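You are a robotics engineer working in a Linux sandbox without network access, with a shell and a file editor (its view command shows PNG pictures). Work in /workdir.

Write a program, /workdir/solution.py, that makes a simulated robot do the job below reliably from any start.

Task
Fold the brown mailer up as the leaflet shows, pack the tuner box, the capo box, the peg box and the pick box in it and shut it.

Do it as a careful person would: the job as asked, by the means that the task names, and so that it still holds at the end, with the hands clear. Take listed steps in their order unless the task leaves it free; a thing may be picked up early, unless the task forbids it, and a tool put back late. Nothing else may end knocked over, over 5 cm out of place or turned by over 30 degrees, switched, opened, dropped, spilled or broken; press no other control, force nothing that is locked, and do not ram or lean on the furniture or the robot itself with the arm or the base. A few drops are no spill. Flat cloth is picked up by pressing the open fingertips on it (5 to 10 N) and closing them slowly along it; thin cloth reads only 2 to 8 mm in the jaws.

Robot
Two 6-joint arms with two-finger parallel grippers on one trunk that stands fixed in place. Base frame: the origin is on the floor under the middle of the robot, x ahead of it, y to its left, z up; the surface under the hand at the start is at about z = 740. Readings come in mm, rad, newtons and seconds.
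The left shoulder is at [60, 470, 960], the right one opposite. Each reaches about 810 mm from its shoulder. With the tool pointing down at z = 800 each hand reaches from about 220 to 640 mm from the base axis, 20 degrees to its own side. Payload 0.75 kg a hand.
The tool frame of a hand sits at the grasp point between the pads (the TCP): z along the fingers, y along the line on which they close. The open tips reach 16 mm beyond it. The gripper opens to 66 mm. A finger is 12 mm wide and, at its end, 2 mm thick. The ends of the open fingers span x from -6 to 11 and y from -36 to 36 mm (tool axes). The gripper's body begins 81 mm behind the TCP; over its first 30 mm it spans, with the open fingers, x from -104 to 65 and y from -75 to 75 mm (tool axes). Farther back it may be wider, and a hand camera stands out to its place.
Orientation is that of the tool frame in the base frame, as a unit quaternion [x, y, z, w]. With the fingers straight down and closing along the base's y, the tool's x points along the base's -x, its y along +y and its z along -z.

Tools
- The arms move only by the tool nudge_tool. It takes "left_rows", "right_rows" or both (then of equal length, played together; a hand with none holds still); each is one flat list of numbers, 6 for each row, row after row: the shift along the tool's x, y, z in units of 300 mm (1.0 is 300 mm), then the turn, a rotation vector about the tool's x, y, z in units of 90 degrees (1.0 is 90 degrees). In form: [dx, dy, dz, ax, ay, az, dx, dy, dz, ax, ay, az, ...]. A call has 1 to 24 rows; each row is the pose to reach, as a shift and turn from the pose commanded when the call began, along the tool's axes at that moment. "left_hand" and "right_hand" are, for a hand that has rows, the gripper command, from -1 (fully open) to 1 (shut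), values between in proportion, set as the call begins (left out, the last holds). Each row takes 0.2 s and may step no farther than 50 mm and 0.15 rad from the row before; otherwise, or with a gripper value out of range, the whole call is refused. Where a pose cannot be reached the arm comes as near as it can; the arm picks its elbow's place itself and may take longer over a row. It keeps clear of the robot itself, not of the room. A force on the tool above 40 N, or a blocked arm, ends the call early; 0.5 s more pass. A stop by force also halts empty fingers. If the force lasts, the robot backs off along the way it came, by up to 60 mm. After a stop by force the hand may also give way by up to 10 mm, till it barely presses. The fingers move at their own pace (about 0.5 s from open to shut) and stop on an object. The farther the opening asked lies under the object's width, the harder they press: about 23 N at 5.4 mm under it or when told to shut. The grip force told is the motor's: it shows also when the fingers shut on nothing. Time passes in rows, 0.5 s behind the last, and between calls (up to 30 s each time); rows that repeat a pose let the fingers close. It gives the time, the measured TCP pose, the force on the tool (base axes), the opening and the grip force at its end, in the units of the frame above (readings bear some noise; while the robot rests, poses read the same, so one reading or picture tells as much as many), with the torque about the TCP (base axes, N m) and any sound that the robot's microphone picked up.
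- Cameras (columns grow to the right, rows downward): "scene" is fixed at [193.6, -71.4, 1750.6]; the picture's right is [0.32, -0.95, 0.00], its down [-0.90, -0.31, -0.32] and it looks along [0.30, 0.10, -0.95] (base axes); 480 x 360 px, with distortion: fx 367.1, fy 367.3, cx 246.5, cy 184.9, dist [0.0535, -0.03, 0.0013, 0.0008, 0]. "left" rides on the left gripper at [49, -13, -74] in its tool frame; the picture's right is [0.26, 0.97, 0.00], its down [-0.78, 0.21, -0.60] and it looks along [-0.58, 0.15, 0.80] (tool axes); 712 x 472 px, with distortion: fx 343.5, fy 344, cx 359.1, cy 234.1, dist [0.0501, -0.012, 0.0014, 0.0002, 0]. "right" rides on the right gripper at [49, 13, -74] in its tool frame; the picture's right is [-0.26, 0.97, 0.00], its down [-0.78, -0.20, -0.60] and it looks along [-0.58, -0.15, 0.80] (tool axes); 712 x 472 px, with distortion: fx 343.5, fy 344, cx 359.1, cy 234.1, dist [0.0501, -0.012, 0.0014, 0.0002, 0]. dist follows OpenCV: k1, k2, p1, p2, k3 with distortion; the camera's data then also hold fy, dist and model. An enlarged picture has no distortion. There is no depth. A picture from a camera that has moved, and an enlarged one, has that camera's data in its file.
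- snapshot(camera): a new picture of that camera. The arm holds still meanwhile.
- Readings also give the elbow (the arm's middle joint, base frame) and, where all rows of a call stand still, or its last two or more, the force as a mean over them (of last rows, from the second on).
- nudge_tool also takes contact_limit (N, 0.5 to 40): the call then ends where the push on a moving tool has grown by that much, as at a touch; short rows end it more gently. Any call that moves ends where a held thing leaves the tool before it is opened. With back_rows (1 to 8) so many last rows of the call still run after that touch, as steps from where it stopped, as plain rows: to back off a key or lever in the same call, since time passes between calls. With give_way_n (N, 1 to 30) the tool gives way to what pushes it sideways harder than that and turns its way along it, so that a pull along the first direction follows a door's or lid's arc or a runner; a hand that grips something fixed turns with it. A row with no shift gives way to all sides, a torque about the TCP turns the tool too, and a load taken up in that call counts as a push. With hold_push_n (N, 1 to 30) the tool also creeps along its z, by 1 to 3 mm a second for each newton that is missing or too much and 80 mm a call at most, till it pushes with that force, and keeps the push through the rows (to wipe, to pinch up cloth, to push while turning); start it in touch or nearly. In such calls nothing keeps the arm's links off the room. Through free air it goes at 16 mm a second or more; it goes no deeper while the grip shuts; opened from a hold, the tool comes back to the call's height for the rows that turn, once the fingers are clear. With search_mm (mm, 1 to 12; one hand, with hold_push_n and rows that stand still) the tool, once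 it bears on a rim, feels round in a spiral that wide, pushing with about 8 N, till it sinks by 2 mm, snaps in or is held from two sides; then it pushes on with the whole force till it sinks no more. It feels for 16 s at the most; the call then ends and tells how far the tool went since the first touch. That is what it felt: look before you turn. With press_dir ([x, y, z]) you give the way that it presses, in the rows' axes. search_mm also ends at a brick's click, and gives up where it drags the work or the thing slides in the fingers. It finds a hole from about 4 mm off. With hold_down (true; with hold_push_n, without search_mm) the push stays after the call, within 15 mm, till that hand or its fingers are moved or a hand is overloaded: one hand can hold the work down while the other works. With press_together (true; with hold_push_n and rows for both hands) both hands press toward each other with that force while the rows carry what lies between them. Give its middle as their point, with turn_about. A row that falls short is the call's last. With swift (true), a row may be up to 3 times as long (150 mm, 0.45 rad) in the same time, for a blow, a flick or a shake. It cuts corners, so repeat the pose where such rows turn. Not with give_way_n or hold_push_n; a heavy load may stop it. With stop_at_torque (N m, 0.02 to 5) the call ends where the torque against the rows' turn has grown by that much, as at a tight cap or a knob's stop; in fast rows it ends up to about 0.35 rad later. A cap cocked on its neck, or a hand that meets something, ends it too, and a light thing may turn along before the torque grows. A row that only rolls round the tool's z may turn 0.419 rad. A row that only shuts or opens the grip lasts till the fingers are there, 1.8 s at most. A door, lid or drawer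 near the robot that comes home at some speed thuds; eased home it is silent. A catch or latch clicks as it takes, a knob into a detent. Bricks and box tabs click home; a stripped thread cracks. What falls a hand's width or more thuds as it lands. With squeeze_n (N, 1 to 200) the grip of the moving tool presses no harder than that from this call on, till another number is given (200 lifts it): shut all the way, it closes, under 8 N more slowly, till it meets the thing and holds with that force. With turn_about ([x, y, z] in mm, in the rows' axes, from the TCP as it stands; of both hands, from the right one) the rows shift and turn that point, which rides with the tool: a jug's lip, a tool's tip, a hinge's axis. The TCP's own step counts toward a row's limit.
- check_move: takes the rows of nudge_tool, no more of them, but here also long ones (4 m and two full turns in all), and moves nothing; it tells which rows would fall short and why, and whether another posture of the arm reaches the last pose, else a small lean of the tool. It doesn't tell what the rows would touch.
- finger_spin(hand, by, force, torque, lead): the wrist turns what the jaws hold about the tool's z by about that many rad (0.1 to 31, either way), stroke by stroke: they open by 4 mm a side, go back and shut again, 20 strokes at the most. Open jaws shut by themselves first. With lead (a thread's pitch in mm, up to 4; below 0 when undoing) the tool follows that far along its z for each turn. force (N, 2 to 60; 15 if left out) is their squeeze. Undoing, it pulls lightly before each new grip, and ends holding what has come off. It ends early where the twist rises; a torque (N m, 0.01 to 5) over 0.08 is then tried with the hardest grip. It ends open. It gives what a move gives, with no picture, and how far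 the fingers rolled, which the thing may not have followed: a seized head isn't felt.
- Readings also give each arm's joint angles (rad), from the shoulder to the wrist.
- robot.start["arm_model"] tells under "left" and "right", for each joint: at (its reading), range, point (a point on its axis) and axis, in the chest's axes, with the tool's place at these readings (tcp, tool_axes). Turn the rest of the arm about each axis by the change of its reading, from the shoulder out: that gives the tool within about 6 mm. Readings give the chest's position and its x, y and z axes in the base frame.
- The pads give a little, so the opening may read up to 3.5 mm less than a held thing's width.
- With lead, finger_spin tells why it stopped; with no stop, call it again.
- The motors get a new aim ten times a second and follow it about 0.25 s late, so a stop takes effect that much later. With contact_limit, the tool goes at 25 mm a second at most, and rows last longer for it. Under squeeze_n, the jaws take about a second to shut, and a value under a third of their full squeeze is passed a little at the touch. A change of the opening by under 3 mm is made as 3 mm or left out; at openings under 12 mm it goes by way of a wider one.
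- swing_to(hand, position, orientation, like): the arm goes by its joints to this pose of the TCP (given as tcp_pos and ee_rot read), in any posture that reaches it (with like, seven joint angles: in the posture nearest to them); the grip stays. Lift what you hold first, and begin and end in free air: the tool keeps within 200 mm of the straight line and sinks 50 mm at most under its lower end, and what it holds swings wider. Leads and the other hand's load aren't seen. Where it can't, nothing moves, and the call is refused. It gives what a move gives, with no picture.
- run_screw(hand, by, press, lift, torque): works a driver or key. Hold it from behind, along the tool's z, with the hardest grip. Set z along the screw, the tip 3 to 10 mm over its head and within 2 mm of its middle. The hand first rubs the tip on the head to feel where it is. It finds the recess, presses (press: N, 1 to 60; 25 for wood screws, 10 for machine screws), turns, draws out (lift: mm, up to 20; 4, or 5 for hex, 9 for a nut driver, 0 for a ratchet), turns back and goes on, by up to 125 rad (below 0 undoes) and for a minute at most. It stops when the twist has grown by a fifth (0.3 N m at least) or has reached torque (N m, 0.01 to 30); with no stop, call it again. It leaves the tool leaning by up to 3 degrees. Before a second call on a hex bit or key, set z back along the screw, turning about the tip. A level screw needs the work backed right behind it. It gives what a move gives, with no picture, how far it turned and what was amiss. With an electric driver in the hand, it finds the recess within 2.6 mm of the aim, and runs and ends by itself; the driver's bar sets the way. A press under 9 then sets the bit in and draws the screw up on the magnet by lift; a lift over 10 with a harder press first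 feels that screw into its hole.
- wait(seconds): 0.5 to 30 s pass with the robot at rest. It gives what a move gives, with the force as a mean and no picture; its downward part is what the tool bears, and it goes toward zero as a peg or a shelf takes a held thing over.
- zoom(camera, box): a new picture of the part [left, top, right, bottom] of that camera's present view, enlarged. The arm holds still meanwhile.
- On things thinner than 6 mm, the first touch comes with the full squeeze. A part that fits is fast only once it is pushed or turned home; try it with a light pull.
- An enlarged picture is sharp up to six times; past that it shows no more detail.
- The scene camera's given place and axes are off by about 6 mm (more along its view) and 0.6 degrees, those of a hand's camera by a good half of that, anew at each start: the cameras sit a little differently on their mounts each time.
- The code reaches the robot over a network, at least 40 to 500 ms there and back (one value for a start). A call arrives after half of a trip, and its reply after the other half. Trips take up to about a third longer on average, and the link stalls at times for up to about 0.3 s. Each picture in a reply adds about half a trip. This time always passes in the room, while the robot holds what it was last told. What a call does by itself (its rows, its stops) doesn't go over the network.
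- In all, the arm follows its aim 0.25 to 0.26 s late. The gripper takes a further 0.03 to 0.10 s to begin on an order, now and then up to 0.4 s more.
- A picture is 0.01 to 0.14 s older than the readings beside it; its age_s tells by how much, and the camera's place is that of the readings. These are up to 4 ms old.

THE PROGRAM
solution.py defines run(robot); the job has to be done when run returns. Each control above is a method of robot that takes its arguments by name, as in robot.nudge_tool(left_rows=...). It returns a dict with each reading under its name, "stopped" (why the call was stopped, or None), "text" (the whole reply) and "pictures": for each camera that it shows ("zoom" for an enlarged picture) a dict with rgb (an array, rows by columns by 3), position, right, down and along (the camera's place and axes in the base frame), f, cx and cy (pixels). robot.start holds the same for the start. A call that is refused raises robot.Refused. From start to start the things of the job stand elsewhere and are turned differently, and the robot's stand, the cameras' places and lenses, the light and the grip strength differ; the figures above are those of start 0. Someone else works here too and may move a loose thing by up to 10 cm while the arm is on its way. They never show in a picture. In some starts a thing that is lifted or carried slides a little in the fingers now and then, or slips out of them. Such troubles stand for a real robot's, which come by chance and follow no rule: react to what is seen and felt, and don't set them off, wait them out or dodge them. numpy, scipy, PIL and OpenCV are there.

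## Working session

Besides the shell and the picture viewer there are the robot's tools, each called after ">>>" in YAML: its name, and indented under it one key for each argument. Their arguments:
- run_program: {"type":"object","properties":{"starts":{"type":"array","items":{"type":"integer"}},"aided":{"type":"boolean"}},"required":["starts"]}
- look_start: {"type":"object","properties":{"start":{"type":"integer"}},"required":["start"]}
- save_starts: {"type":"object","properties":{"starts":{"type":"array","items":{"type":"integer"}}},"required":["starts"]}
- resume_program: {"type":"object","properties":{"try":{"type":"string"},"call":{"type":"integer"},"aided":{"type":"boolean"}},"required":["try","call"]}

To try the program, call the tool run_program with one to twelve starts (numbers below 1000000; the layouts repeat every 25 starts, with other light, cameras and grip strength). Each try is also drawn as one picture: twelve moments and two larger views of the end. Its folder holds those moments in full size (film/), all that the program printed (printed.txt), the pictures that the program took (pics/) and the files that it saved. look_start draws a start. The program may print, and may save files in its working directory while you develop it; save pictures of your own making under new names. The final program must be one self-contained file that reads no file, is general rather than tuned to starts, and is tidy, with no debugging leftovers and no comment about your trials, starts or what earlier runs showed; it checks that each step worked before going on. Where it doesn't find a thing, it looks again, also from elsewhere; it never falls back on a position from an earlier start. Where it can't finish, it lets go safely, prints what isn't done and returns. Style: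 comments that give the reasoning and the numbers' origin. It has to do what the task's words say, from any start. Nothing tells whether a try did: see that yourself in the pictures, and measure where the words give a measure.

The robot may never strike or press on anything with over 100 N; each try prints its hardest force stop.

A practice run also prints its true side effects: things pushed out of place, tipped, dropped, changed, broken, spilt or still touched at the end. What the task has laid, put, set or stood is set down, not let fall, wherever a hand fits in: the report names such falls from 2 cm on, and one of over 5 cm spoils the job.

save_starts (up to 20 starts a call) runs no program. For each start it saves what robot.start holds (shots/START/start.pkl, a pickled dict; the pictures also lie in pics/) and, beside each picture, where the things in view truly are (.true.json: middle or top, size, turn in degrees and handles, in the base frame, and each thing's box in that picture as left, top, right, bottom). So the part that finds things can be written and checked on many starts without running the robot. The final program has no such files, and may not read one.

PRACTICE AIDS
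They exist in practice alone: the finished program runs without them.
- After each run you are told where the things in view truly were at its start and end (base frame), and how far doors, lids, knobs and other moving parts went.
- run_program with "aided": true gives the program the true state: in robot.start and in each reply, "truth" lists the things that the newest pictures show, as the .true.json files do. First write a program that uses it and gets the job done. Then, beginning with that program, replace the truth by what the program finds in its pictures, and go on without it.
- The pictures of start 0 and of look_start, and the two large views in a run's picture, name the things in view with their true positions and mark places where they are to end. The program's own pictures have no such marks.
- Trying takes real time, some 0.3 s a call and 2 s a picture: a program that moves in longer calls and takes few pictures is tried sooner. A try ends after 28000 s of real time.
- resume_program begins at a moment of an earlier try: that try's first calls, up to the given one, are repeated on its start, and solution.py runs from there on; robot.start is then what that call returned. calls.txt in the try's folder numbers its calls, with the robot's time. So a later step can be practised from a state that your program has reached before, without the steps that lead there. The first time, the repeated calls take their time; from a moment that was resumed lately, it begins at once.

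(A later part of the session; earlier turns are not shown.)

```bash
cd /workdir/w && cat src/e_look.py
```

```text
from d_see import *
# --------------------------------------------------------------------------
# Looking and calibrating.
# --------------------------------------------------------------------------
POSE = ('x', 'y', 'yaw')

# Views of the flat blank for calibration, as for the left hand: lean of the
# fingers toward the robot and toward the other side (as slopes), roll (rad),
# the camera's distance, and how far left of the middle it looks. They differ
# in every joint and span the postures in which the hands then work.
CALIBRATION_VIEWS = ((0, 0.35, 0, 330, 60), (-0.1, 0.5, 1.5, 280, 30), (0, 1.2, 1.5, 260, 90),
                     (0, 1.4, 0, 260, 90), (0.3, 1.0, 0.4, 260, 20), (-0.5, 0.9, -1.3, 260, 60),
                     (0.3, 0.3, -1.2, 280, 110), (-0.6, 0.1, 2.4, 260, 110))

# Views from the side, as for the left hand: its axes, the point on the mailer that it looks at,
# where that lies from the camera (tool axes), and the jaws' opening that leaves it in sight.
PROFILE = frame([0, -sin(62), -cos(62)], [0, 1, 0]), (-15, 0, 65), (-105, 0, 302), 66
ON_EARS = frame(-UP, [-1, 0, 0]), (0, 115, 30), (-135, 28, 150), 0


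def find_mailer(sight, like, turns):
    """The mailer anywhere within reach, folded like this one, by matching its outline on a map of the table."""
    cell, reach = 4.0, 80                       # mm; cells from the middle to the farthest corner
    xs, ys = np.arange(-120, 920, cell), np.arange(-620, 620, cell)
    ground = np.stack([*np.meshgrid(xs, ys, indexing='ij'), np.full((len(xs), len(ys)), TABLE)], -1)
    brown = sample(sight.brown, project(sight.camera, ground), np.nan)
    brown = np.nan_to_num(np.clip(brown / 0.2, 0, 1) * 2 - 1).astype(np.float32)
    eye = sight.camera['position']

    def match(guess):
        shape = np.zeros((2 * reach + 1,) * 2, np.uint8)
        for corners in guess.outlines():
            corners = eye + (corners - eye) * (TABLE - eye[2]) / (corners[:, 2:] - eye[2])
            cells = (corners[:, 1::-1] - [guess['y'], guess['x']]) / cell + reach
            cv2.fillPoly(shape, [np.round(cells).astype(np.int32)], 1)
        # Only a band each side of the outline counts, so the wooden floor gains nothing.
        brush = np.ones((7, 7), np.uint8)
        pattern = 2.0 * shape - cv2.erode(shape, brush) - cv2.dilate(shape, brush)
        score = cv2.matchTemplate(brown, pattern.astype(np.float32), cv2.TM_CCORR)
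        i, j = np.unravel_index(score.argmax(), score.shape)
        return score[i, j], guess.but(x=xs[i + reach], y=ys[j + reach])

    # What stands up looks a little different from place to place: match again near the first find.
    for _ in range(2):
        like = max((match(like.but(yaw=like['yaw'] + turn)) for turn in turns), key=lambda found: found[0])[1]
        turns = range(-8, 9, 2)
    return refine([sight], like, dict(x=10, y=10, yaw=5))


# Corners of the open hand in the tool's axes: fingers, cross bar, camera and the bracket
# opposite it. They follow the gripper's given measures and its outline in the pictures.
HAND_POINTS = np.array([(x, y * s, z) for s in (1, -1) for xs, y, z in (
    ((-4, 9), 36, 16), ((-13, 18), 48, -12), ((-22, 27), 61, -39), ((-24, 24), 77, -76),
    ((66,), 29, -66), ((-104,), 24, -95), ((-104,), 24, -150)) for x in xs], float)
DECK_X, DECK_Z = 175.0, 833.0          # the front edge of the deck that joins the two shoulders


def card_points(mailer):
    """Points all over the panels: every third border mark, and the same drawn halfway in."""
    R, t = panel_poses(mailer)
    middles = np.array([[*np.mean(panel[3], axis=0), 0] for panel in PANELS.values()])
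    number, border = np.tile(MARK_PANEL[::3], 2), MARK_AT[::3]
    flat = np.vstack([border, (border + middles[MARK_PANEL[::3]]) / 2])
    return np.einsum('nij,nj->ni', R[number], flat) + t[number]


def hand_gap(pose, width, points):
    """About how far a hand, opened this wide, is from these points, the table and the deck."""
    x, y, z = ((points - pose[0]) @ pose[1]).T
    y, behind = np.abs(y), 16 - z
    parts = ([np.abs(x - 2.5) - 6.5 - 0.33 * behind, y - width / 2 - 2.5 - 0.46 * np.minimum(behind, 66), -behind, behind - 90],
             [np.abs(x) - 32, y - 77, 90 - behind, behind - 240], [np.abs(x + 19) - 85, y - 29, 82 - behind, behind - 170])
    corners = pose[0] + HAND_POINTS @ pose[1].T
    return min(min(np.max(part, axis=0).min() for part in parts), corners[:, 2].min() - TABLE - 15,
               np.maximum(corners[:, 0] - DECK_X, corners[:, 2] - DECK_Z).min())


class Eyes(Arms):
    """The arms with their cameras and what is known of the mailer."""

    def __init__(self, robot):
        super().__init__(robot)
        self.scene = dict(robot.start['pictures']['scene'])
        self.scene_error = np.zeros(6)          # shift and turn of the scene camera, from calibration
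        self.mailer = None

    def free_line(self, arm, goal):
        """Straight in the joints if that clears the mailer; else from above, or by way of the parking place."""
        if self.mailer is None:
            return super().free_line(arm, goal)
        points, start, options = card_points(self.mailer), arm.wanted, []

        def gap(q):
            return hand_gap(arm.pose(q), max(arm.width, 30), points)

        def raised(q, by):
            return arm.joints_for(moved(arm.pose(q), by * UP), q)

        parked, enough = arm.joints_for(PARKED[arm.side]), min(15, gap(start) - 2, gap(goal) - 2)
        for via in ([], [raised(goal, 60)], [raised(start, 60)], [raised(start, 60), raised(goal, 60)],
                    [parked], [parked, raised(goal, 60)], [raised(start, 60), parked, raised(goal, 60)]):
            if all(q is not None for q in via):
                stops = [start, *via, goal]
                line = np.vstack([joint_line(a, b, 120 // (len(via) + 1)) for a, b in zip(stops, stops[1:])])
                options.append((min(map(gap, line[::2])), line))
                if options[-1][0] >= enough:
                    break
        return max(options, key=lambda option: option[0])[1]

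    def overview(self):
        return Sight(shifted(self.robot.snapshot(camera='scene')['pictures']['scene'], self.scene_error))

    def close_view(self, points):
        """An enlarged scene picture that just holds these points."""
        pixels = project(shifted(self.scene, self.scene_error), points)
        size = np.array(self.scene['rgb'].shape[1::-1], float)
        middle = (pixels.max(0) + pixels.min(0)) / 2
        half = size / 2 * np.clip(((np.ptp(pixels, axis=0) + 12) / size).max(), 1 / 6, 1)
        middle = np.clip(middle, half, size - half)
        box = [int(round(v)) for v in (*(middle - half), *(middle + half))]
        return Sight(shifted(self.robot.zoom(camera='scene', box=box)['pictures']['zoom'], self.scene_error))

    def mailer_view(self, *states):
        """An enlarged scene picture that holds the mailer in any of these states."""
        return self.close_view(np.vstack([corners for state in states for corners in state.outlines()]))

    def side_view(self, side, R, target, seen_at, jaws):
        """A hand's view of upright panels, which the scene camera sees edge on."""
        self.swing({side: [self.mailer.tcp(side, target, R, self.arm[LEFT].mount[0] + seen_at)]}, jaws={side: jaws})
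        sight = self.hand_view(side)
        self.park(side)
        return sight

    def track(self, *others, view=None, **spread):
        """Fit the mailer's pose, and the folds named in `spread`, to a new picture.

        `others` are changes of state that may also have come about; the likeliest one is taken.
        With `view` (see side_view), a hand's camera has its say too."""
        def fits(sights, states):
            return [refine(sights, state, dict(dict(x=5, y=5, yaw=3), **spread), (12, 8, 5, 3, 3)) for state in states]

        def merit(state):
            # Marks in place beyond the fifth that chance gives; 25 square mm of wrong outline cost one.
            count, share = agreement(sights, state)
            return count * (share - 0.2) - sum(mismatch(sight, state) for sight in sights) / 25

        def states(mailer):
            return [mailer.but(**changes) for changes in ({}, *others)]

        sights = [self.mailer_view(*states(self.mailer))]
        best = max(fits(sights, states(self.mailer)), key=merit)
        if agreement(sights, best)[1] < 0.42:   # only twice chance: it may have been moved, so search the table
            found = states(find_mailer(self.overview(), best, range(-48, 49, 4)))
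            sights = [self.mailer_view(best, *found)]
            best = max(best, *fits(sights, found), key=merit)
        if view:
            place = self.mailer = self.mailer.but(**{k: best[k] for k in POSE})
            sights.append(self.side_view(*view))
            best = max(fits(sights, states(place)), key=merit)
        if agreement(sights, best)[1] < 0.28:
            raise Trouble('the mailer does not look as it should')
        self.mailer = best

    def hand_view(self, side):
        arm = self.arm[side]
        return Sight(arm.camera(self.robot.snapshot(camera=arm.name)['pictures'][arm.name]))

    def look_for_blank(self):
        """Find the flat blank with the scene camera. Returns the close view too."""
        for _ in range(3):
            rough = find_mailer(self.overview(), Mailer(x=340.0), range(-180, 180, 4))
            sight = self.mailer_view(rough)
            located = locate_camera(sight, rough)
            if located:
                return refine([sight], rough, dict(x=10, y=10, yaw=5)), sight
            self.park()
        raise Trouble('the flat mailer was not found')

    def calibration_views(self, side, blank):
        """Look at the blank from several postures: (arm, joint readings, where the camera was, weight)."""
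        arm, views = self.arm[side], []
        for back, across, roll, distance, v in CALIBRATION_VIEWS:
            R = frame([-back, -side * across, -1], [0, 1, 0]) @ rot_z(side * roll)
            eye = blank.point([20, 0, 0]) + [0, side * v, 0] - distance * R @ unit([-0.35, 0, 0.93])
            eye[0] = max(eye[0], 270)           # off the robot's deck
            p = eye - R @ arm.mount[0]
            p[2] = max(p[2], TABLE + 100)
            while (q := arm.joints_for((p, R))) is None or q[2] < 0.6:
                p += [-3, 10 * side, 0]         # back toward the shoulder till the elbow is bent
                if abs(p[1]) > 400:
                    break
            else:
                self.swing({side: [(p, R)]})
                sight = self.hand_view(side)
                located = locate_camera(sight, blank)
                if located:
                    # Edge noise of half a pixel, plus what the arm model can't explain.
                    spread = np.linalg.inv(located[1]) / 4 + np.diag([0.3] * 3 + [0.001] * 3) ** 2
                    views.append((arm, arm.q.copy(), located[0], np.linalg.cholesky(np.linalg.inv(spread)).T))
        self.park(side)
        return views

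    def calibrate(self):
        """Use the flat blank as a target to find the errors of both arms and all cameras."""
        n = len(ERROR_SPREAD)
        spread = np.r_[ERROR_SPREAD, ERROR_SPREAD, 12, 12, 0.02]        # last, the blank's own pose
        for _ in range(4):
            blank, sight = self.look_for_blank()
            views = {side: self.calibration_views(side, blank) for side in HAND}
            after, _ = self.look_for_blank()
            if max(abs(after[k] - blank[k]) for k in POSE) > 1 or min(map(len, views.values())) < 5:
                continue                        # it was moved meanwhile, or badly seen
            middle = blank.point([0, 0, 0])

            def corrected(camera, x):
                """A camera located against the blank, when the blank truly lies x[-3:] farther."""
                lever = camera['position'] - middle
                return shifted(camera, np.r_[rot_z(x[-1]) @ lever - lever + [x[-3], x[-2], 0], 0, 0, x[-1]])

            def misses(x):
                out = [x / spread]
                for arm, q, located, weight in views[LEFT] + views[RIGHT]:
                    model = arm.camera({}, q, x[:n] if arm.side == LEFT else x[n:2 * n])
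                    seen = corrected(located, x)
                    out.append(weight @ np.r_[model['position'] - seen['position'],
                                              rotvec(view_axes(model) @ view_axes(seen).T)])
                return np.concatenate(out)

            fit = least_squares(misses, 0 * spread, x_scale=spread, loss='soft_l1', f_scale=3, max_nfev=12)
            if np.median(np.abs(fit.fun[len(spread):])) > 2:
                continue                        # the views contradict each other
            x = fit.x
            self.arm[LEFT].errors, self.arm[RIGHT].errors = x[:n], x[n:2 * n]
            seen, told = corrected(locate_camera(sight, blank)[0], x), sight.camera
            self.scene_error = np.r_[seen['position'] - told['position'], rotvec(view_axes(seen) @ view_axes(told).T)]
            self.mailer = blank.but(x=blank['x'] + x[-3], y=blank['y'] + x[-2], yaw=blank['yaw'] + np.degrees(x[-1]))
            return
        raise Trouble('the arms could not be calibrated on the flat mailer')
```

```bash
cd /workdir/w && cat src/f_fold.py
```

```text
from e_look import *
# --------------------------------------------------------------------------
# The front and back wall. Poses are given in the mailer's axes as for the
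# left hand. A crease folded to 42, 84, 105 or 146 degrees comes to rest at
# about 18, 43, 54 or 86, which sets how far each one is taken.
# --------------------------------------------------------------------------
U, V = np.array([1.0, 0, 0]), np.array([0, 1.0, 0])
OPEN, SHUT = 66.0, 0.0                 # jaw openings; card between the jaws reads 2 to 3
TIP = np.array([2.5, 0, 16])           # the shut fingertips, in the tool's axes
SLIDING = 0.5                          # friction of card on the table; the pads' on card is 0.9
LEVEL = -2.5                           # the jaws' tilt with one tip on the card, one on the table
PRESS = -13 * UP                       # keeps a fingertip in place against a pinch of 8.5 N
PIN = np.array([-11.0, 31.0, 0.0])     # on the floor, where a hand clears the lid and the other hand
# Where the mailer has to lie: far enough out for the left hand to clear the deck at the
# front wall, then near enough for the right hand to reach the flat lid.
FOR_FRONT = dict(x=350.0, y=72.0, yaw=-8.0)
FOR_LIFT = dict(x=343.0, y=72.0)
FOR_BACK = dict(x=345.0, y=55.0, yaw=2.0)


def finger(width, which=1):
    """The inner edge of one fingertip, in the tool's axes."""
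    return TIP + [0, which * width / 2, 0]


def leaning(out, back=0.0, jaws=V):
    """Fingers down, the wrist leaning `out` degrees to the hand's side and `back` toward the robot."""
    return frame([sin(back) / cos(back), -sin(out) / cos(out), -1], jaws)


def spot(panel, flat, **angles):
    """Where a point of the flat blank gets to at these fold angles, in the mailer's axes."""
    R, t = Mailer(angles).placed()[panel]
    return R @ flat + t - TABLE * UP


class Folder(Eyes):

    def at(self, side, uvz, R, tip=TIP, push=NO_PUSH):
        """The pose that puts a tool point at uvz on the mailer as it now lies."""
        return self.mailer.tcp(side, uvz, R, tip, np.asarray(push, float))

    def slide(self, goal):
        """Drag the mailer with a fingertip each side; they grip it better than the table does."""
        press, start = 4.0, self.mailer
        places = [start.but(**{k: start[k] + t * (goal[k] - start[k]) for k in POSE}) for t in np.linspace(0, 1, 6)]

        def pose(side, mailer, z, f=0):
            if mailer['outer' + TAG[side]] > 22:
                return mailer.tcp(side, PIN + z * UP, leaning(15, 5, -V), TIP, -f * UP)
            # On a flat side panel, the wrist can lean to the robot's side however the mailer is turned.
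            return mailer.tcp(side, (0, 122, z), rot_z(-side * np.radians(mailer['yaw'])) @ leaning(30), TIP, -f * UP)

        down = {s: [pose(s, start, z, f) for z, f in ((70, 0), (10, 0), (CARD, 0), (CARD, press))] for s in HAND}
        drag = {s: [pose(s, place, CARD, press) for place in places] for s in HAND}
        for s, way in drag.items():
            steps = np.diff([p for p, _, _ in way], axis=0)
            drag[s] = [Pose(p, R, push + SLIDING * press * step / (np.linalg.norm(step) + 0.1))
                       for (p, R, push), step in zip(way, [steps[0], *steps])]
        self.swing({s: down[s] + drag[s] for s in HAND}, jaws={s: SHUT for s in HAND})
        self.move({s: down[s][1:] for s in HAND})
        self.mailer = places[-1]
        self.move(drag, step=8)
        self.move({s: [pose(s, self.mailer, z) for z in (CARD, 10, 70)] for s in HAND})

    def shift(self, by):
        """The mailer has been dragged this far along its own axes."""
        x, y, _ = self.mailer.point(by)
        self.mailer = self.mailer.but(x=x, y=y)

    def note(self, side, tag='', tip=TIP):
        pass

    def hold(self, side, u, v, out=45, force=7):
        """Pin the mailer down with shut fingertips."""
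        R = leaning(out)
        self.swing({side: [self.at(side, (u, v, 50), R)]}, jaws={side: SHUT})
        self.move({side: [self.at(side, (u, v, z), R, push=-f * UP) for z, f in ((10, 0), (CARD + 1, 0), (CARD + 1, force))]})

    def lift_off(self, side):
        """Take the press off first, so that the fingertips don't drag the mailer as they rise."""
        now = self.arm[side].aim()
        self.move({side: [moved(now, by * UP) for by in (0, 12, 50)]})

    def tip_at(self, side, tip=TIP):
        """Where a tool point is, in the mailer's axes as for the left hand."""
        p, R = self.arm[side].pose()
        return self.mailer.local(p + R @ (tip * [1, side, 1])) * [1, side, 1]

    def tip_aimed(self, side):
        """Like tip_at, for where the fingertips were sent."""
        p, R, _ = self.arm[side].aim()
        return self.mailer.local(p + R @ TIP) * [1, side, 1]

    def pinch_pose(self, side, pinned, out, tilt, width, push=NO_PUSH, roll=1, back=0):
        """The inner fingertip at `pinned`, the outer one farther out and `tilt` degrees up."""
        jaws = out * cos(tilt) + UP * sin(tilt)
        R = frame((out * sin(tilt) - UP * cos(tilt)) * cos(back) + U * sin(back), roll * jaws)
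        return self.at(side, pinned + jaws * (width + 2) / 2, R, push=push)

    def take_edge(self, side, crease, out, r, roll, back, most):
        """One fingertip pressed down just behind a flat panel's crease, the other against its cut edge.

        The panel reaches r from the crease in the direction `out`. `most` is the tilt that the hand
        has to be able to reach from there. Returns where the first fingertip is."""
        pinned, wide, snug = np.array([*crease, CARD]) - 5 * out, r + 9, r + 3

        def pose(by, tilt, width, push=NO_PUSH):
            return self.pinch_pose(side, pinned + by, out, tilt, width, push, roll, back)

        way = [pose(z * UP, -4, wide, -f * UP) for z, f in ((80, 0), (10, 0), (1.5, 0), (1.5, 2.5))]
        self.swing({side: way + [pose(0, most, wide - 20)]}, jaws={side: wide})
        self.move({side: way[1:]})
        self.note(side, 'down')
        # Under a firm press the tips can't slide, so the edge is sought first, 4 mm beyond where it should be.
        felt = self.tip_at(side)[2] - self.tip_aimed(side)[2]
        self.move({side: [pose((1.5 + felt) * UP - by * out, -4, width, -UP - 0.4 * by * out) for by, width in ((0, wide), (4, snug), (4, snug))]},
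                  step=3, jaws={side: snug}, squeeze_n=8.5)
        self.note(side, 'at edge')
        pinned += out * ((self.tip_at(side) - pinned) @ out - self.arm[side].width / 2 - 1)
        self.move({side: [pose(0, LEVEL, snug, PRESS - 2 * out)]})
        self.note(side, 'pressed')
        return pinned

    def raise_panel(self, side, crease, out, r, angle=0, roll=1, stages=5):
        """Work a panel up until it stands between the shut jaws of one hand. Returns whether it stayed in them.

        The pinched panel is tilted about the pressed fingertip. It springs back only part of the way,
        so the next pinch is narrower, and from about 35 degrees closing the jaws stands it up.
        The squeeze stays far below what would buckle the card edge to edge."""
        arm, level, press = self.arm[side], LEVEL, PRESS

        def tilt(first, last, width, push, **options):
            steps = np.linspace(first, last, 2 + int(abs(last - first) / 8))[1:]
            self.move({side: [self.pinch_pose(side, pinned, out, t, width, push, roll) for t in steps]}, **options)

        pinned = self.take_edge(side, crease, out, r, roll, 0, 54)
        for _ in range(stages):
            self.grip({side: r - 12 if angle < 8 else SHUT}, squeeze_n=8.5 if angle < 28 else 14)
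            self.grip({side: r - 12 if angle < 8 else SHUT})
            self.note(side, 'pinched')
            width = arm.width
            if width < 35:
                break
            if width > r - 6:
                pinned = pinned + out * ((self.tip_at(side) - pinned) @ out - width / 2 - 1)
            tilt(level, 54, width, press - 3 * out, turn=0.05)
            self.note(side, 'up')
            if arm.width < (r - 14 if angle < 8 else 1):
                return False
            width = arm.width
            tilt(54, 25, width, 0.8 * press, turn=0.05)
            tilt(25, level, min(width + 8, OPEN), 0.8 * press, jaws={side: min(width + 8, OPEN)})
            self.move({side: [self.arm[side].aim()._replace(push=press)]})
            self.note(side, 'level')
            angle += 18
        else:
            return True
        pinned = pinned + out * ((self.tip_at(side) - pinned) @ out - CARD / 2 - 1)
        self.move({side: [self.pinch_pose(side, pinned, out, level, CARD, 0.5 * press, roll)]}, squeeze_n=200, step=4)
        self.note(side, 'shut')
        return True

    def fork_pose(self, side, crease, out, angle, r=10, push=NO_PUSH, roll=-1, mailer=None):
        """The jaws astride a panel that stands at this angle, their tips r from its crease."""
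        radial = out * cos(angle) + UP * sin(angle)
        R = frame(-radial, roll * (out * sin(angle) - UP * cos(angle)))
        return (mailer or self.mailer).tcp(side, np.array([*crease, HINGE_Z]) + r * radial, R, TIP, np.array(push, float))

    def lid_grip(self, mailer, push=NO_PUSH, short=0, pitch=0, tip=TIP, at=(WALL_U + 88, 72)):
        """The right hand astride the side edge of the lid, near its crease, and `short` mm drawn back."""
        R = frame(-(V * cos(26) + U * sin(26)) * cos(pitch) - UP * sin(pitch), UP)
        return mailer.riding(RIGHT, 'lid', at, R, tip + [0, 0, short], mailer.axes() @ push)

    def fold_front(self):
        """Make the front wall stand, and end with it in the left hand."""
        angle = self.mailer['front']
        if angle < 55:
            if not self.raise_panel(LEFT, (-WALL_U, 60), -U, 56.5, angle, roll=-1):
                raise Trouble('the front wall slipped from the fingers')
            self.shift((self.tip_at(LEFT)[0] + WALL_U) * U)
        else:
            fork = [self.fork_pose(LEFT, (-WALL_U - u, 60), -U, 90, r) for u, r in ((26 * cos(angle), 110), (26 * cos(angle), 30), (0, 12), (0, 5))]
            self.swing({LEFT: fork}, jaws={LEFT: OPEN})
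            self.move({LEFT: fork[1:]})
        self.mailer['front'] = 86
        self.overfold_front()

    def overfold_front(self, most=153):
        """The right hand pins the floor; the left one's outer finger presses the wall down toward it."""
        width, R = 34, frame(-UP, U)
        outer = finger(width + 2, -1)

        def pose(angle, push=0, r=42):
            flat = np.array([-WALL_U - r, 60, -CARD / 2])
            at = spot('front', flat, front=angle)
            return self.at(LEFT, at, R, outer, push * (spot('front', flat + UP, front=angle) - at))

        self.hold(RIGHT, 22, 58, 30, 12)
        self.note(RIGHT, 'pinned')
        self.move({LEFT: [pose(86, 0, 6), pose(86)]}, jaws={LEFT: width})
        self.note(LEFT, 'outside', outer)
        self.mailer['front'] = most
        self.move({LEFT: [pose(a, f) for a, f in ((95, 1.5), (110, 2.5), (125, 3), (138, 4), (most, 6))]}, step=7)
        self.note(LEFT, 'over', outer)
        # A little harder where it fell short. Past 150 degrees the side panels would bend the ears backward.
        short = self.tip_at(LEFT, outer)[2] - self.tip_aimed(LEFT)[2]
        self.move({LEFT: [pose(most, np.clip(6 + 0.6 * short, 5, 9))]})
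        self.note(LEFT, 'over', outer)
        self.robot.wait(seconds=8)              # a crease sets while it is held
        self.mailer['front'] = 92
        self.move({LEFT: [pose(a) for a in (140, 122, 104, 84)]})
        self.note(LEFT, 'back', outer)
        self.move({LEFT: [self.fork_pose(LEFT, (-WALL_U, 60), -U, 90, r) for r in (40, 5)]})
        self.grip({LEFT: SHUT}, squeeze_n=200)
        self.note(LEFT, 'gripped')
        if not 1 < self.arm[LEFT].width < 6:
            raise Trouble('the fingers missed the front wall')
        self.lift_off(RIGHT)

    def fold_back(self):
        """Make the back wall stand, by the lid that hangs on it.

        The lid leaves no edge to pinch against. So the left hand lifts the mailer by its front
        wall, the right one slips a finger under the lid and takes over, and the left fingertips
        then press the floor back down, which breaks the crease."""
        self.shift((self.tip_at(LEFT)[0] + WALL_U) * U)
        at = self.tip_at(LEFT)
        # Raising the front wall has shifted the mailer; the hand takes it back before it lifts.
        start = self.mailer = self.mailer.but(**FOR_LIFT)

        def fork(angle, lift=0, push=NO_PUSH, r=0):
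            p, R, push = self.fork_pose(LEFT, at[:2], -U, angle, at[2] - HINGE_Z + r, push)
            return Pose(p + lift * UP, R, push)

        def scoop(v):
            return self.lid_grip(start, pitch=36, tip=finger(50, -1) - [0, 5, 0], at=(WALL_U + 88 + (v - 72) * 0.3, v))

        def carry(pitch, push=NO_PUSH, **state):
            self.mailer = start.but(**state)
            return self.lid_grip(self.mailer, push, pitch=pitch, tip=finger(50, -1) + [0, 1.5, 0], at=(WALL_U + 88, 68))

        self.move({LEFT: [fork(90), fork(92, 60, UP)]}, step=6)
        self.note(LEFT, 'lifted')
        p, R, _ = scoop(145)
        self.swing({RIGHT: [(p + 70 * UP, R)] + [self.lid_grip(start.but(back=a)) for a in (30, 60, 90, 120)]}, jaws={RIGHT: 50})
        self.move({RIGHT: [scoop(145), scoop(100)]}, step=6)
        self.note(RIGHT, 'under', finger(50, -1))
        self.move({LEFT: [fork(86)], RIGHT: [carry(10, tipped=19)]}, step=5, turn=0.05)
        self.note(RIGHT, 'carried', finger(50, -1))
        self.grip({LEFT: 34})
        self.move({LEFT: [fork(88, r=80)]})
        R = leaning(8, 27, -V)
        self.swing({LEFT: [start.tcp(LEFT, (15, -10, z), R, TIP) for z in (110, 0)]}, jaws={LEFT: SHUT})
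        self.move({LEFT: [start.tcp(LEFT, (15, -10, 30), R, TIP)]})
        self.note(LEFT, 'over')
        for tipped, back, force in ((12, 15, 5), (6, 30, 7), (0, 48, 9)):
            way = {RIGHT: [carry(6, 2 * UP, tipped=tipped, back=back)],
                   LEFT: [start.tcp(LEFT, (15, -10, CARD + 72 * sin(tipped)), R, TIP, -force * UP)]}
            self.move(way, step=4)
            self.note(LEFT, 'break'); self.note(RIGHT, 'break', finger(50, -1))
        self.mailer = start.but(back=56)
        self.move({RIGHT: [self.lid_grip(self.mailer)]}, step=8, jaws={RIGHT: SHUT}, squeeze_n=200)
        self.note(RIGHT, 'gripped')
        if not 1 < self.arm[RIGHT].width < 6:
            raise Trouble('the fingers missed the lid')
        for a, f in ((66, 1), (76, 2), (86, 4), (96, 6)):
            self.mailer = start.but(back=a)
            self.move({RIGHT: [self.lid_grip(self.mailer, np.array([-2.5, 1, -f]))],
                       LEFT: [start.tcp(LEFT, (15, -10, CARD), R, TIP, np.array([1, -1, -9]))]}, step=6, turn=0.05)
            self.note(RIGHT, 'up')
        # Past upright the left hand is in the way; from there on, pushing down through the wall holds the floor.
        drag = np.array([-2, 0, -6])
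        self.move({RIGHT: [self.lid_grip(self.mailer, drag)],
                   LEFT: [start.tcp(LEFT, at, R, TIP) for at in ((15, -10, CARD), (11, -10, 15), (-20, 20, 120))]})
        self.park(LEFT)
        self.note(RIGHT, 'alone')
        for back in (106, 116, 126, 136, 146):
            t = min(1, (back - 96) / 30)
            self.mailer = start.but(back=back, **{k: start[k] + t * (FOR_BACK[k] - start[k]) for k in POSE})
            self.move({RIGHT: [self.lid_grip(self.mailer, drag, pitch=(106 - back) / 5)]}, step=6, turn=0.05)
            self.note(RIGHT, 'drag')
        self.robot.wait(seconds=8)
        self.note(RIGHT, 'held')
        self.move({RIGHT: [self.lid_grip(self.mailer.but(back=a), drag * (a - 85) / 50) for a in (130, 115, 100, 87)]})
        self.note(RIGHT, 'back')
        self.mailer['back'] = 86
        self.grip({RIGHT: 30})
        self.move({RIGHT: [self.lid_grip(self.mailer, short=75)]})
        self.note(RIGHT, 'off')
```

```bash
cd /workdir/w; cat /workdir/solution.py | head -50; cat t15.py t14.py; cat src/g_sides.py
```

```text
import sys
sys.path.insert(0,'/workdir/w')
from col import *
def run(robot):
    c=[f for d,f in which(robot,'096_*') if f.endswith('mark_make_ears.pkl')]
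    run=c[0].split('/')[-2]; g=resumed(robot,run,'make_ears')[0]
    for side in (RIGHT,LEFT):
        ears = [wall + 'ear' + TAG[side] for wall in ('front', 'back')]
        missed = (80, -8), (-18, 84), (-18, -8)
        g.track(*(dict(zip(ears, angles)) for angles in missed), view=(side,*ON_EARS), back=8)
from sv import *
R=calibs(12)
g=fresh(R[0],x=398,y=0,yaw=0,front=80,back=76)
for side in HAND:
    Rm,target,seen,j=ON_EARS; p=g.mailer.tcp(side,target,Rm,g.arm[LEFT].mount[0]+seen)
    print(g.mailer.local(p.p), g.mailer.local(p.p+p.R@g.arm[side].mount[0]), np.round(g.arm[side].joints_for(p),2), fmt(clear(g.mailer,{side:p},{side:0},g,40)))
g=load('099_start40','make_room'); g.mailer=Mailer(x=346,y=73.4,yaw=-10.6,front=56); dry(g,limit=25,tipfree=16,ignore=('table','floor'))
try: g.fold_front()
except Trouble as e: print(e)
from col import *
for f in sorted(glob.glob('/workdir/runs/09[789]*/pic_*.pkl')):
    cams,before,m,T,known,o,k=pickle.load(open(f,'rb'))
    if len(cams)<2 or not o or not any('ear' in n for n in o[0]): continue
    ears=list(o[0]); S=[Sight(c) for c in cams]; out=[]
    for ang in ((80,84),(80,-8),(-18,84),(-18,-8)):
        s=refine(S,m.but(**dict(zip(ears,ang))),dict(x=5,y=5,yaw=3,back=8),(12,8,5,3,3))
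        c,sh=agreement(S,s); out.append(c*(sh-.2)-sum(mismatch(x,s) for x in S)/25)
    print(f[14:],[known[e] for e in ears],np.round(np.array(out)-max(out)))
from f_fold import *
# --------------------------------------------------------------------------
# The ears and the rolled side walls.
# --------------------------------------------------------------------------
ALONG = -3.0                           # u at which a side wall is worked: between its two tabs
LOW_IN_TRAY = (ALONG, 90, 12), leaning(-4, 9, -V)       # where a roll ends; the arm's posture must reach it too


def side_folds(outer, rolled, tag='L'):
    """The three folds of a side. The two creases of its narrow top share the angle `rolled`; the inner one gives first."""
    inner = np.interp(rolled, (0, 22, 45, 62, 132, 180), (0, 18, 30, 34, 40, 90))
    return {'outer' + tag: outer, 'top' + tag: rolled - inner, 'inner' + tag: inner}


def on_inner_wall(outer, rolled, r, depth=-CARD / 2):
    """A point on the outside of the left inner wall, r from its crease, and the way a finger pushes there."""
    flat, folds = np.array([ALONG, INNER_V + r, depth]), side_folds(outer, rolled)
    at = spot('innerL', flat, **folds)
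    return at, spot('innerL', flat + UP, **folds) - at


class Sides(Folder):

    def pin(self, side):
        """Hold the mailer down on its floor, from above and clear of all walls."""
        R = leaning(15, 5, -V)
        way = [self.at(side, PIN + by, R, push=-f * UP)
               for by, f in (([-6, 30, 130], 0), (15 * UP, 0), (CARD * UP, 0), (CARD * UP, 9))]
        self.swing({side: way}, jaws={side: SHUT})
        self.move({side: way[1:]}, step=14)

    def unpin(self, side):
        now, out = self.arm[side].aim(), self.mailer.axes() @ [-6, 30 * side, 130]
        self.move({side: [moved(now, by) for by in (0, 12 * UP, out)]}, step=20)

    def ear_way(self, side, wall):
        """The way in to an ear, its sweep to 146 degrees with the shut fingertips, and the way out."""
        # For some ear angles, the hand's leans at which it clears the table, the deck and the lid.
        ear = wall + 'earL'
        if wall == 'front':
            u, jaws, leans = -WALL_U - 13, U, ((0, 42, 22), (70, 47, 5), (150, 47, 2))
        else:
            u, jaws, leans = WALL_U + 14, -V, ((0, 50, -25), (45, 52, 0), (110, 42, 33), (150, 36, 38))
        angles, outs, backs = np.array(leans).T

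        def pose(angle, gap=3, push=0):
            flat = np.array([u, EAR_V + 37, -CARD / 2 - gap])
            folds = {wall: self.mailer[wall], ear: angle}
            at = spot(ear, flat, **folds)
            R = leaning(np.interp(angle, angles, outs), np.interp(angle, angles, backs), jaws)
            return self.at(side, at, R, push=push * (spot(ear, flat + UP, **folds) - at))

        # Overfolding a wall has bent its ears backward a little.
        behind, back = pose(-28, 12), [pose(a) for a in (130, 110, 90, 72)]
        return ([withdrawn(behind, 70), behind], [pose(a, push=1.2) for a in np.linspace(-10, 146, 10)],
                back + [withdrawn(back[-1], 70)])

    def fold_ears(self, side):
        """Fold in both ears of a side while the other hand pins the floor."""
        ways = {wall: self.ear_way(side, wall) for wall in ('front', 'back')}
        self.swing({side: [pose for way in ways.values() for part in way for pose in part]}, jaws={side: SHUT})
        for wall, (way_in, sweep, way_out) in ways.items():
            self.move({side: way_in}, step=16, turn=0.1)
            self.note(side, 'at ear')
            self.move({side: sweep}, step=8)
            self.note(side, 'ear')
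            self.robot.wait(seconds=6)
            self.mailer[wall + 'ear' + TAG[side]] = 84
            self.mailer[wall] = 80
            self.move({side: way_out}, step=14)

    def stand_walls(self, side):
        """Folding the ears has pushed the end walls outward: push them upright again."""
        ways = {}
        for wall, sign, R, v, r, flank in (('back', 1, leaning(45, -17, -V), 108, 108, 4.5), ('front', -1, leaning(47, -3, U), 76, 47, 8)):
            flat = np.array([sign * (WALL_U + r), v, 0])
            far, near = (self.at(side, spot(wall, flat - gap * UP, **{wall: angle}), R, push=-f * sign * U)
                         for angle, gap, f in ((66, 28 + 3 * sign, 0), (93, flank, 2.25 + 0.75 * sign)))
            beside = moved(far, self.mailer.axes() @ [0, 75 * side, 55])
            ways[wall] = [beside, far, near, far, beside]
        self.swing({side: ways['back'] + ways['front']}, jaws={side: SHUT})
        for wall, way in ways.items():
            self.move({side: way[:2]}, step=16, turn=0.1)
            self.note(side, 'behind wall')
            self.mailer[wall] = 90
            self.move({side: way[2:3]}, step=6)
            self.note(side, 'stood')
            self.robot.wait(seconds=4)
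            self.mailer[wall] = 86
            self.move({side: way[3:]}, step=16)

    def crease_inner_wall(self, side, times=2):
        """Pinch the flat inner wall between its crease and its edge and tilt it, so that it stays ajar."""
        r = EDGE_V - INNER_V

        def pose(tilt, width, push=PRESS, z=0):
            return self.pinch_pose(side, pinned + z * UP, V, tilt, width, push, -1, 9)

        pinned, wide = self.take_edge(side, (ALONG, INNER_V), V, r, -1, 9, 28), r + 6
        for _ in range(times):
            for _ in range(2):                  # softly, the jaws may take two calls to get there
                self.grip({side: r - 12}, squeeze_n=8.5)
            self.note(side, 'pinched')
            width = self.arm[side].width
            self.move({side: [pose(t, width, PRESS - 3 * V) for t in (8, 18, 28)]}, turn=0.05)
            self.note(side, 'up')
            if self.arm[side].width < r - 9:
                raise Trouble('the inner wall slipped from the fingers')
            self.move({side: [pose(t, wide) for t in (12, LEVEL)]}, jaws={side: wide})
            self.note(side, 'level')
        off = [pose(LEVEL, wide + 4, NO_PUSH, z) for z in (0, 50)]
        self.move({side: off + [moved(off[1], self.mailer.axes() @ [0, 50 * side, 60])]}, step=20, jaws={side: OPEN})
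        self.mailer.update(side_folds(0, 10, TAG[side]))

    def raise_side(self, side):
        """Get a finger under the inner wall, grip its edge and raise the whole side by it."""
        width, lean = 26, 47
        lower, R = finger(width + 2, 1), leaning(lean, 0, V)
        plant = [self.at(side, (ALONG, EDGE_V + v, z), R, lower, -f * UP) for v, z, f in ((20, 60, 0), (7, 9, 0), (7, 1.5, 0), (7, 1.5, 2))]

        def held(outer, rolled, push=NO_PUSH, short=0):
            return self.at(side, on_inner_wall(outer, rolled, 45 + short, 0)[0], leaning(min(90 - outer - rolled, lean), 0, V), push=push)

        folds = ((20, 26), (38, 26), (55, 26), (66, 26))
        self.swing({side: plant + [held(*f) for f in folds]}, jaws={side: width})
        self.move({side: plant[1:]})
        self.note(side, 'planted', lower)
        # The planted fingertip stays on the table, and the other hand drags the ajar edge onto it.
        over, pinned = self.mailer.axes() @ V * side, self.arm[-side].aim()
        self.move({-side: [moved(pinned, by * over, pinned.push + f * over) for by, f in ((0, 5), (16, 5), (15, 0))]}, step=4)
        self.note(-side, 'dragged')
        self.mailer['x'] += 16 * over[0]
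        self.mailer['y'] += 16 * over[1]
        self.mailer.update(side_folds(6, 18, TAG[side]))
        self.move({side: [moved(plant[-1], 3 * UP, 2 * UP - over), self.at(side, on_inner_wall(6, 18, 43)[0], R, lower, UP - V)]}, step=6)
        self.note(side, 'under', lower)
        self.mailer.update(side_folds(8, 28, TAG[side]))
        self.grip({side: SHUT}, squeeze_n=200)
        self.note(side, 'gripped')
        if self.arm[side].width < 1:
            raise Trouble('the fingers did not get under the inner wall')
        for f in folds:
            self.mailer.update(side_folds(*f, TAG[side]))
            self.move({side: [held(*f, 2 * on_inner_wall(*f, 45)[1])]}, step=8)
            self.note(side, 'raised')
        self.robot.wait(seconds=3)
        self.mailer.update(side_folds(35, 15, TAG[side]))
        self.move({side: [held(50, 20), held(38, 16)]})
        self.grip({side: 30})
        self.move({side: [held(38, 16, short=50)]}, step=15)
        self.note(side, 'let go')

    def astride(self, side, outer, rolled, r, lean, gap):
        """The inner fingertip pushing on the inner wall, the outer one `gap` off the outer wall; and that opening."""
        at, normal = on_inner_wall(outer, rolled, r)
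        width = min((OUTER_V + CARD / 2 + gap - at[1]) / cos(lean) - 2, 58)
        return self.at(side, at, leaning(lean, 9, -V), finger(width + 2, 1), 2.5 * normal), width

    def sweep_side(self, side):
        """Push the half raised side upright and its inner wall over, with one fingertip."""
        sweep = [(outer, rolled, r, min(8 + outer / 5, 25), 99)
                 for outer, rolled, r in ((40, 22, 42), (57, 26, 41), (74, 28, 40), (87, 32, 39), (90, 46, 40), (90, 62, 41.5), (90, 80, 43))]
        behind = self.at(side, (ALONG, 210, 45), leaning(13, 9, -V), finger(60, 1))
        way = [self.astride(side, *s)[0] for s in sweep]
        self.swing({side: [withdrawn(behind, 70), behind, *way, self.at(side, *LOW_IN_TRAY)]}, jaws={side: 58})
        self.move({side: [behind]}, step=14)
        self.note(side, 'behind', finger(60, 1))
        for s, pose in zip(sweep, way):
            self.mailer.update(side_folds(*s[:2], TAG[side]))
            self.move({side: [pose]}, step=8)
            self.note(side, 'roll', finger(60, 1))

    def sweep_again(self, side):
        """A side that has sprung open is too curled for sweep_side: the outer finger pushes it upright."""
        way = [self.at(side, spot('outerL', np.array([ALONG, OUTER_V + r, -CARD / 2]), outerL=outer), leaning(25, 9, -V),
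                       finger(60, -1), -f * V) for outer, r, f in ((28, 66, 0), (45, 44, 0), (68, 44, 2), (90, 46, 2))]
        self.swing({side: [withdrawn(way[0], 60), *way, self.at(side, *LOW_IN_TRAY)]}, jaws={side: 58})
        self.mailer.update(side_folds(90, 110, TAG[side]))
        self.move({side: way}, step=8)
        self.note(side, 'upright', finger(60, -1))

    def roll_side(self, side):
        """With the outer finger backing the upright outer wall, the closing jaws take the inner wall down."""
        for s in ((90, 96, 44.5, 25, 1), (90, 113, 46, 21, 0), (90, 132, 47, 16, 0), None, (90, 150, 46, 7, 0)):
            if s is None:                       # the inner wall now needs the other hand's place
                self.unpin(-side)
                self.park(-side)
                continue
            pose, width = self.astride(side, *s)
            self.mailer.update(side_folds(*s[:2], TAG[side]))
            self.move({side: [pose]}, step=5, jaws={side: width}, squeeze_n=200)
            self.note(side, 'pinch', finger(width + 2, 1))
            if self.arm[side].pose()[0][2] > pose.p[2] + 8:
                raise Trouble('the inner wall did not go down')
        self.seat_tabs(side)

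    def seat_tabs(self, side):
        """Squeeze the double wall low down, so that its tabs ride over the floor, then press them into their slots."""
        def pose(width, z, lean=0, press=0):
            return self.at(side, (ALONG, OUTER_V - width / 2, z), leaning(lean, 9, -V), push=-press * UP)

        def on_top(z, press=0):
            return self.at(side, (ALONG, middle - 2.5, z), leaning(0, 9, -V), push=-press * UP)

        def clicked():
            return self.heard.count('click') >= 2       # one for each tab

        self.heard = []
        for width in (36, 25, 17):
            self.move({side: [pose(width, 9, 3)]}, step=4, jaws={side: width})
            self.note(side, 'low')
        self.mailer.update(side_folds(90, 180, TAG[side]))
        # A softer squeeze lets the inner wall slip past the outer one.
        for squeeze in (200, 12, 200):
            self.move({side: [pose(8.5, 10, 4)]}, step=4, jaws={side: SHUT}, squeeze_n=200)
            self.grip({side: SHUT})
            self.note(side, 'shut')
            self.move({side: [pose(8.5, 9, 4, 20), pose(8.5, 9, -4, 23), pose(8.5, 9, -4, 23)]}, turn=0.03, squeeze_n=squeeze)
            self.note(side, 'pressed')
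            self.move({side: [pose(8.5, 10, 0)]})
            middle = self.tip_at(side)[1]
            self.grip({side: 20})
            self.note(side, 'opened')
            if clicked():
                break
        else:
            self.grip({side: OPEN})             # a wall that springs open would stay wedged between the fingers
        # The tabs click a millimetre short of home, or stick in the slots' mouths; a press on the top does the rest.
        self.move({side: [on_top(76)]}, step=14)
        self.grip({side: SHUT})
        for press in (17, 23):
            self.move({side: [on_top(62), on_top(59, press)]}, step=5)
            self.note(side, 'top')
            self.move({side: [on_top(62), on_top(88)]})
            if clicked():
                return
        raise Trouble('the tabs did not click home')
```

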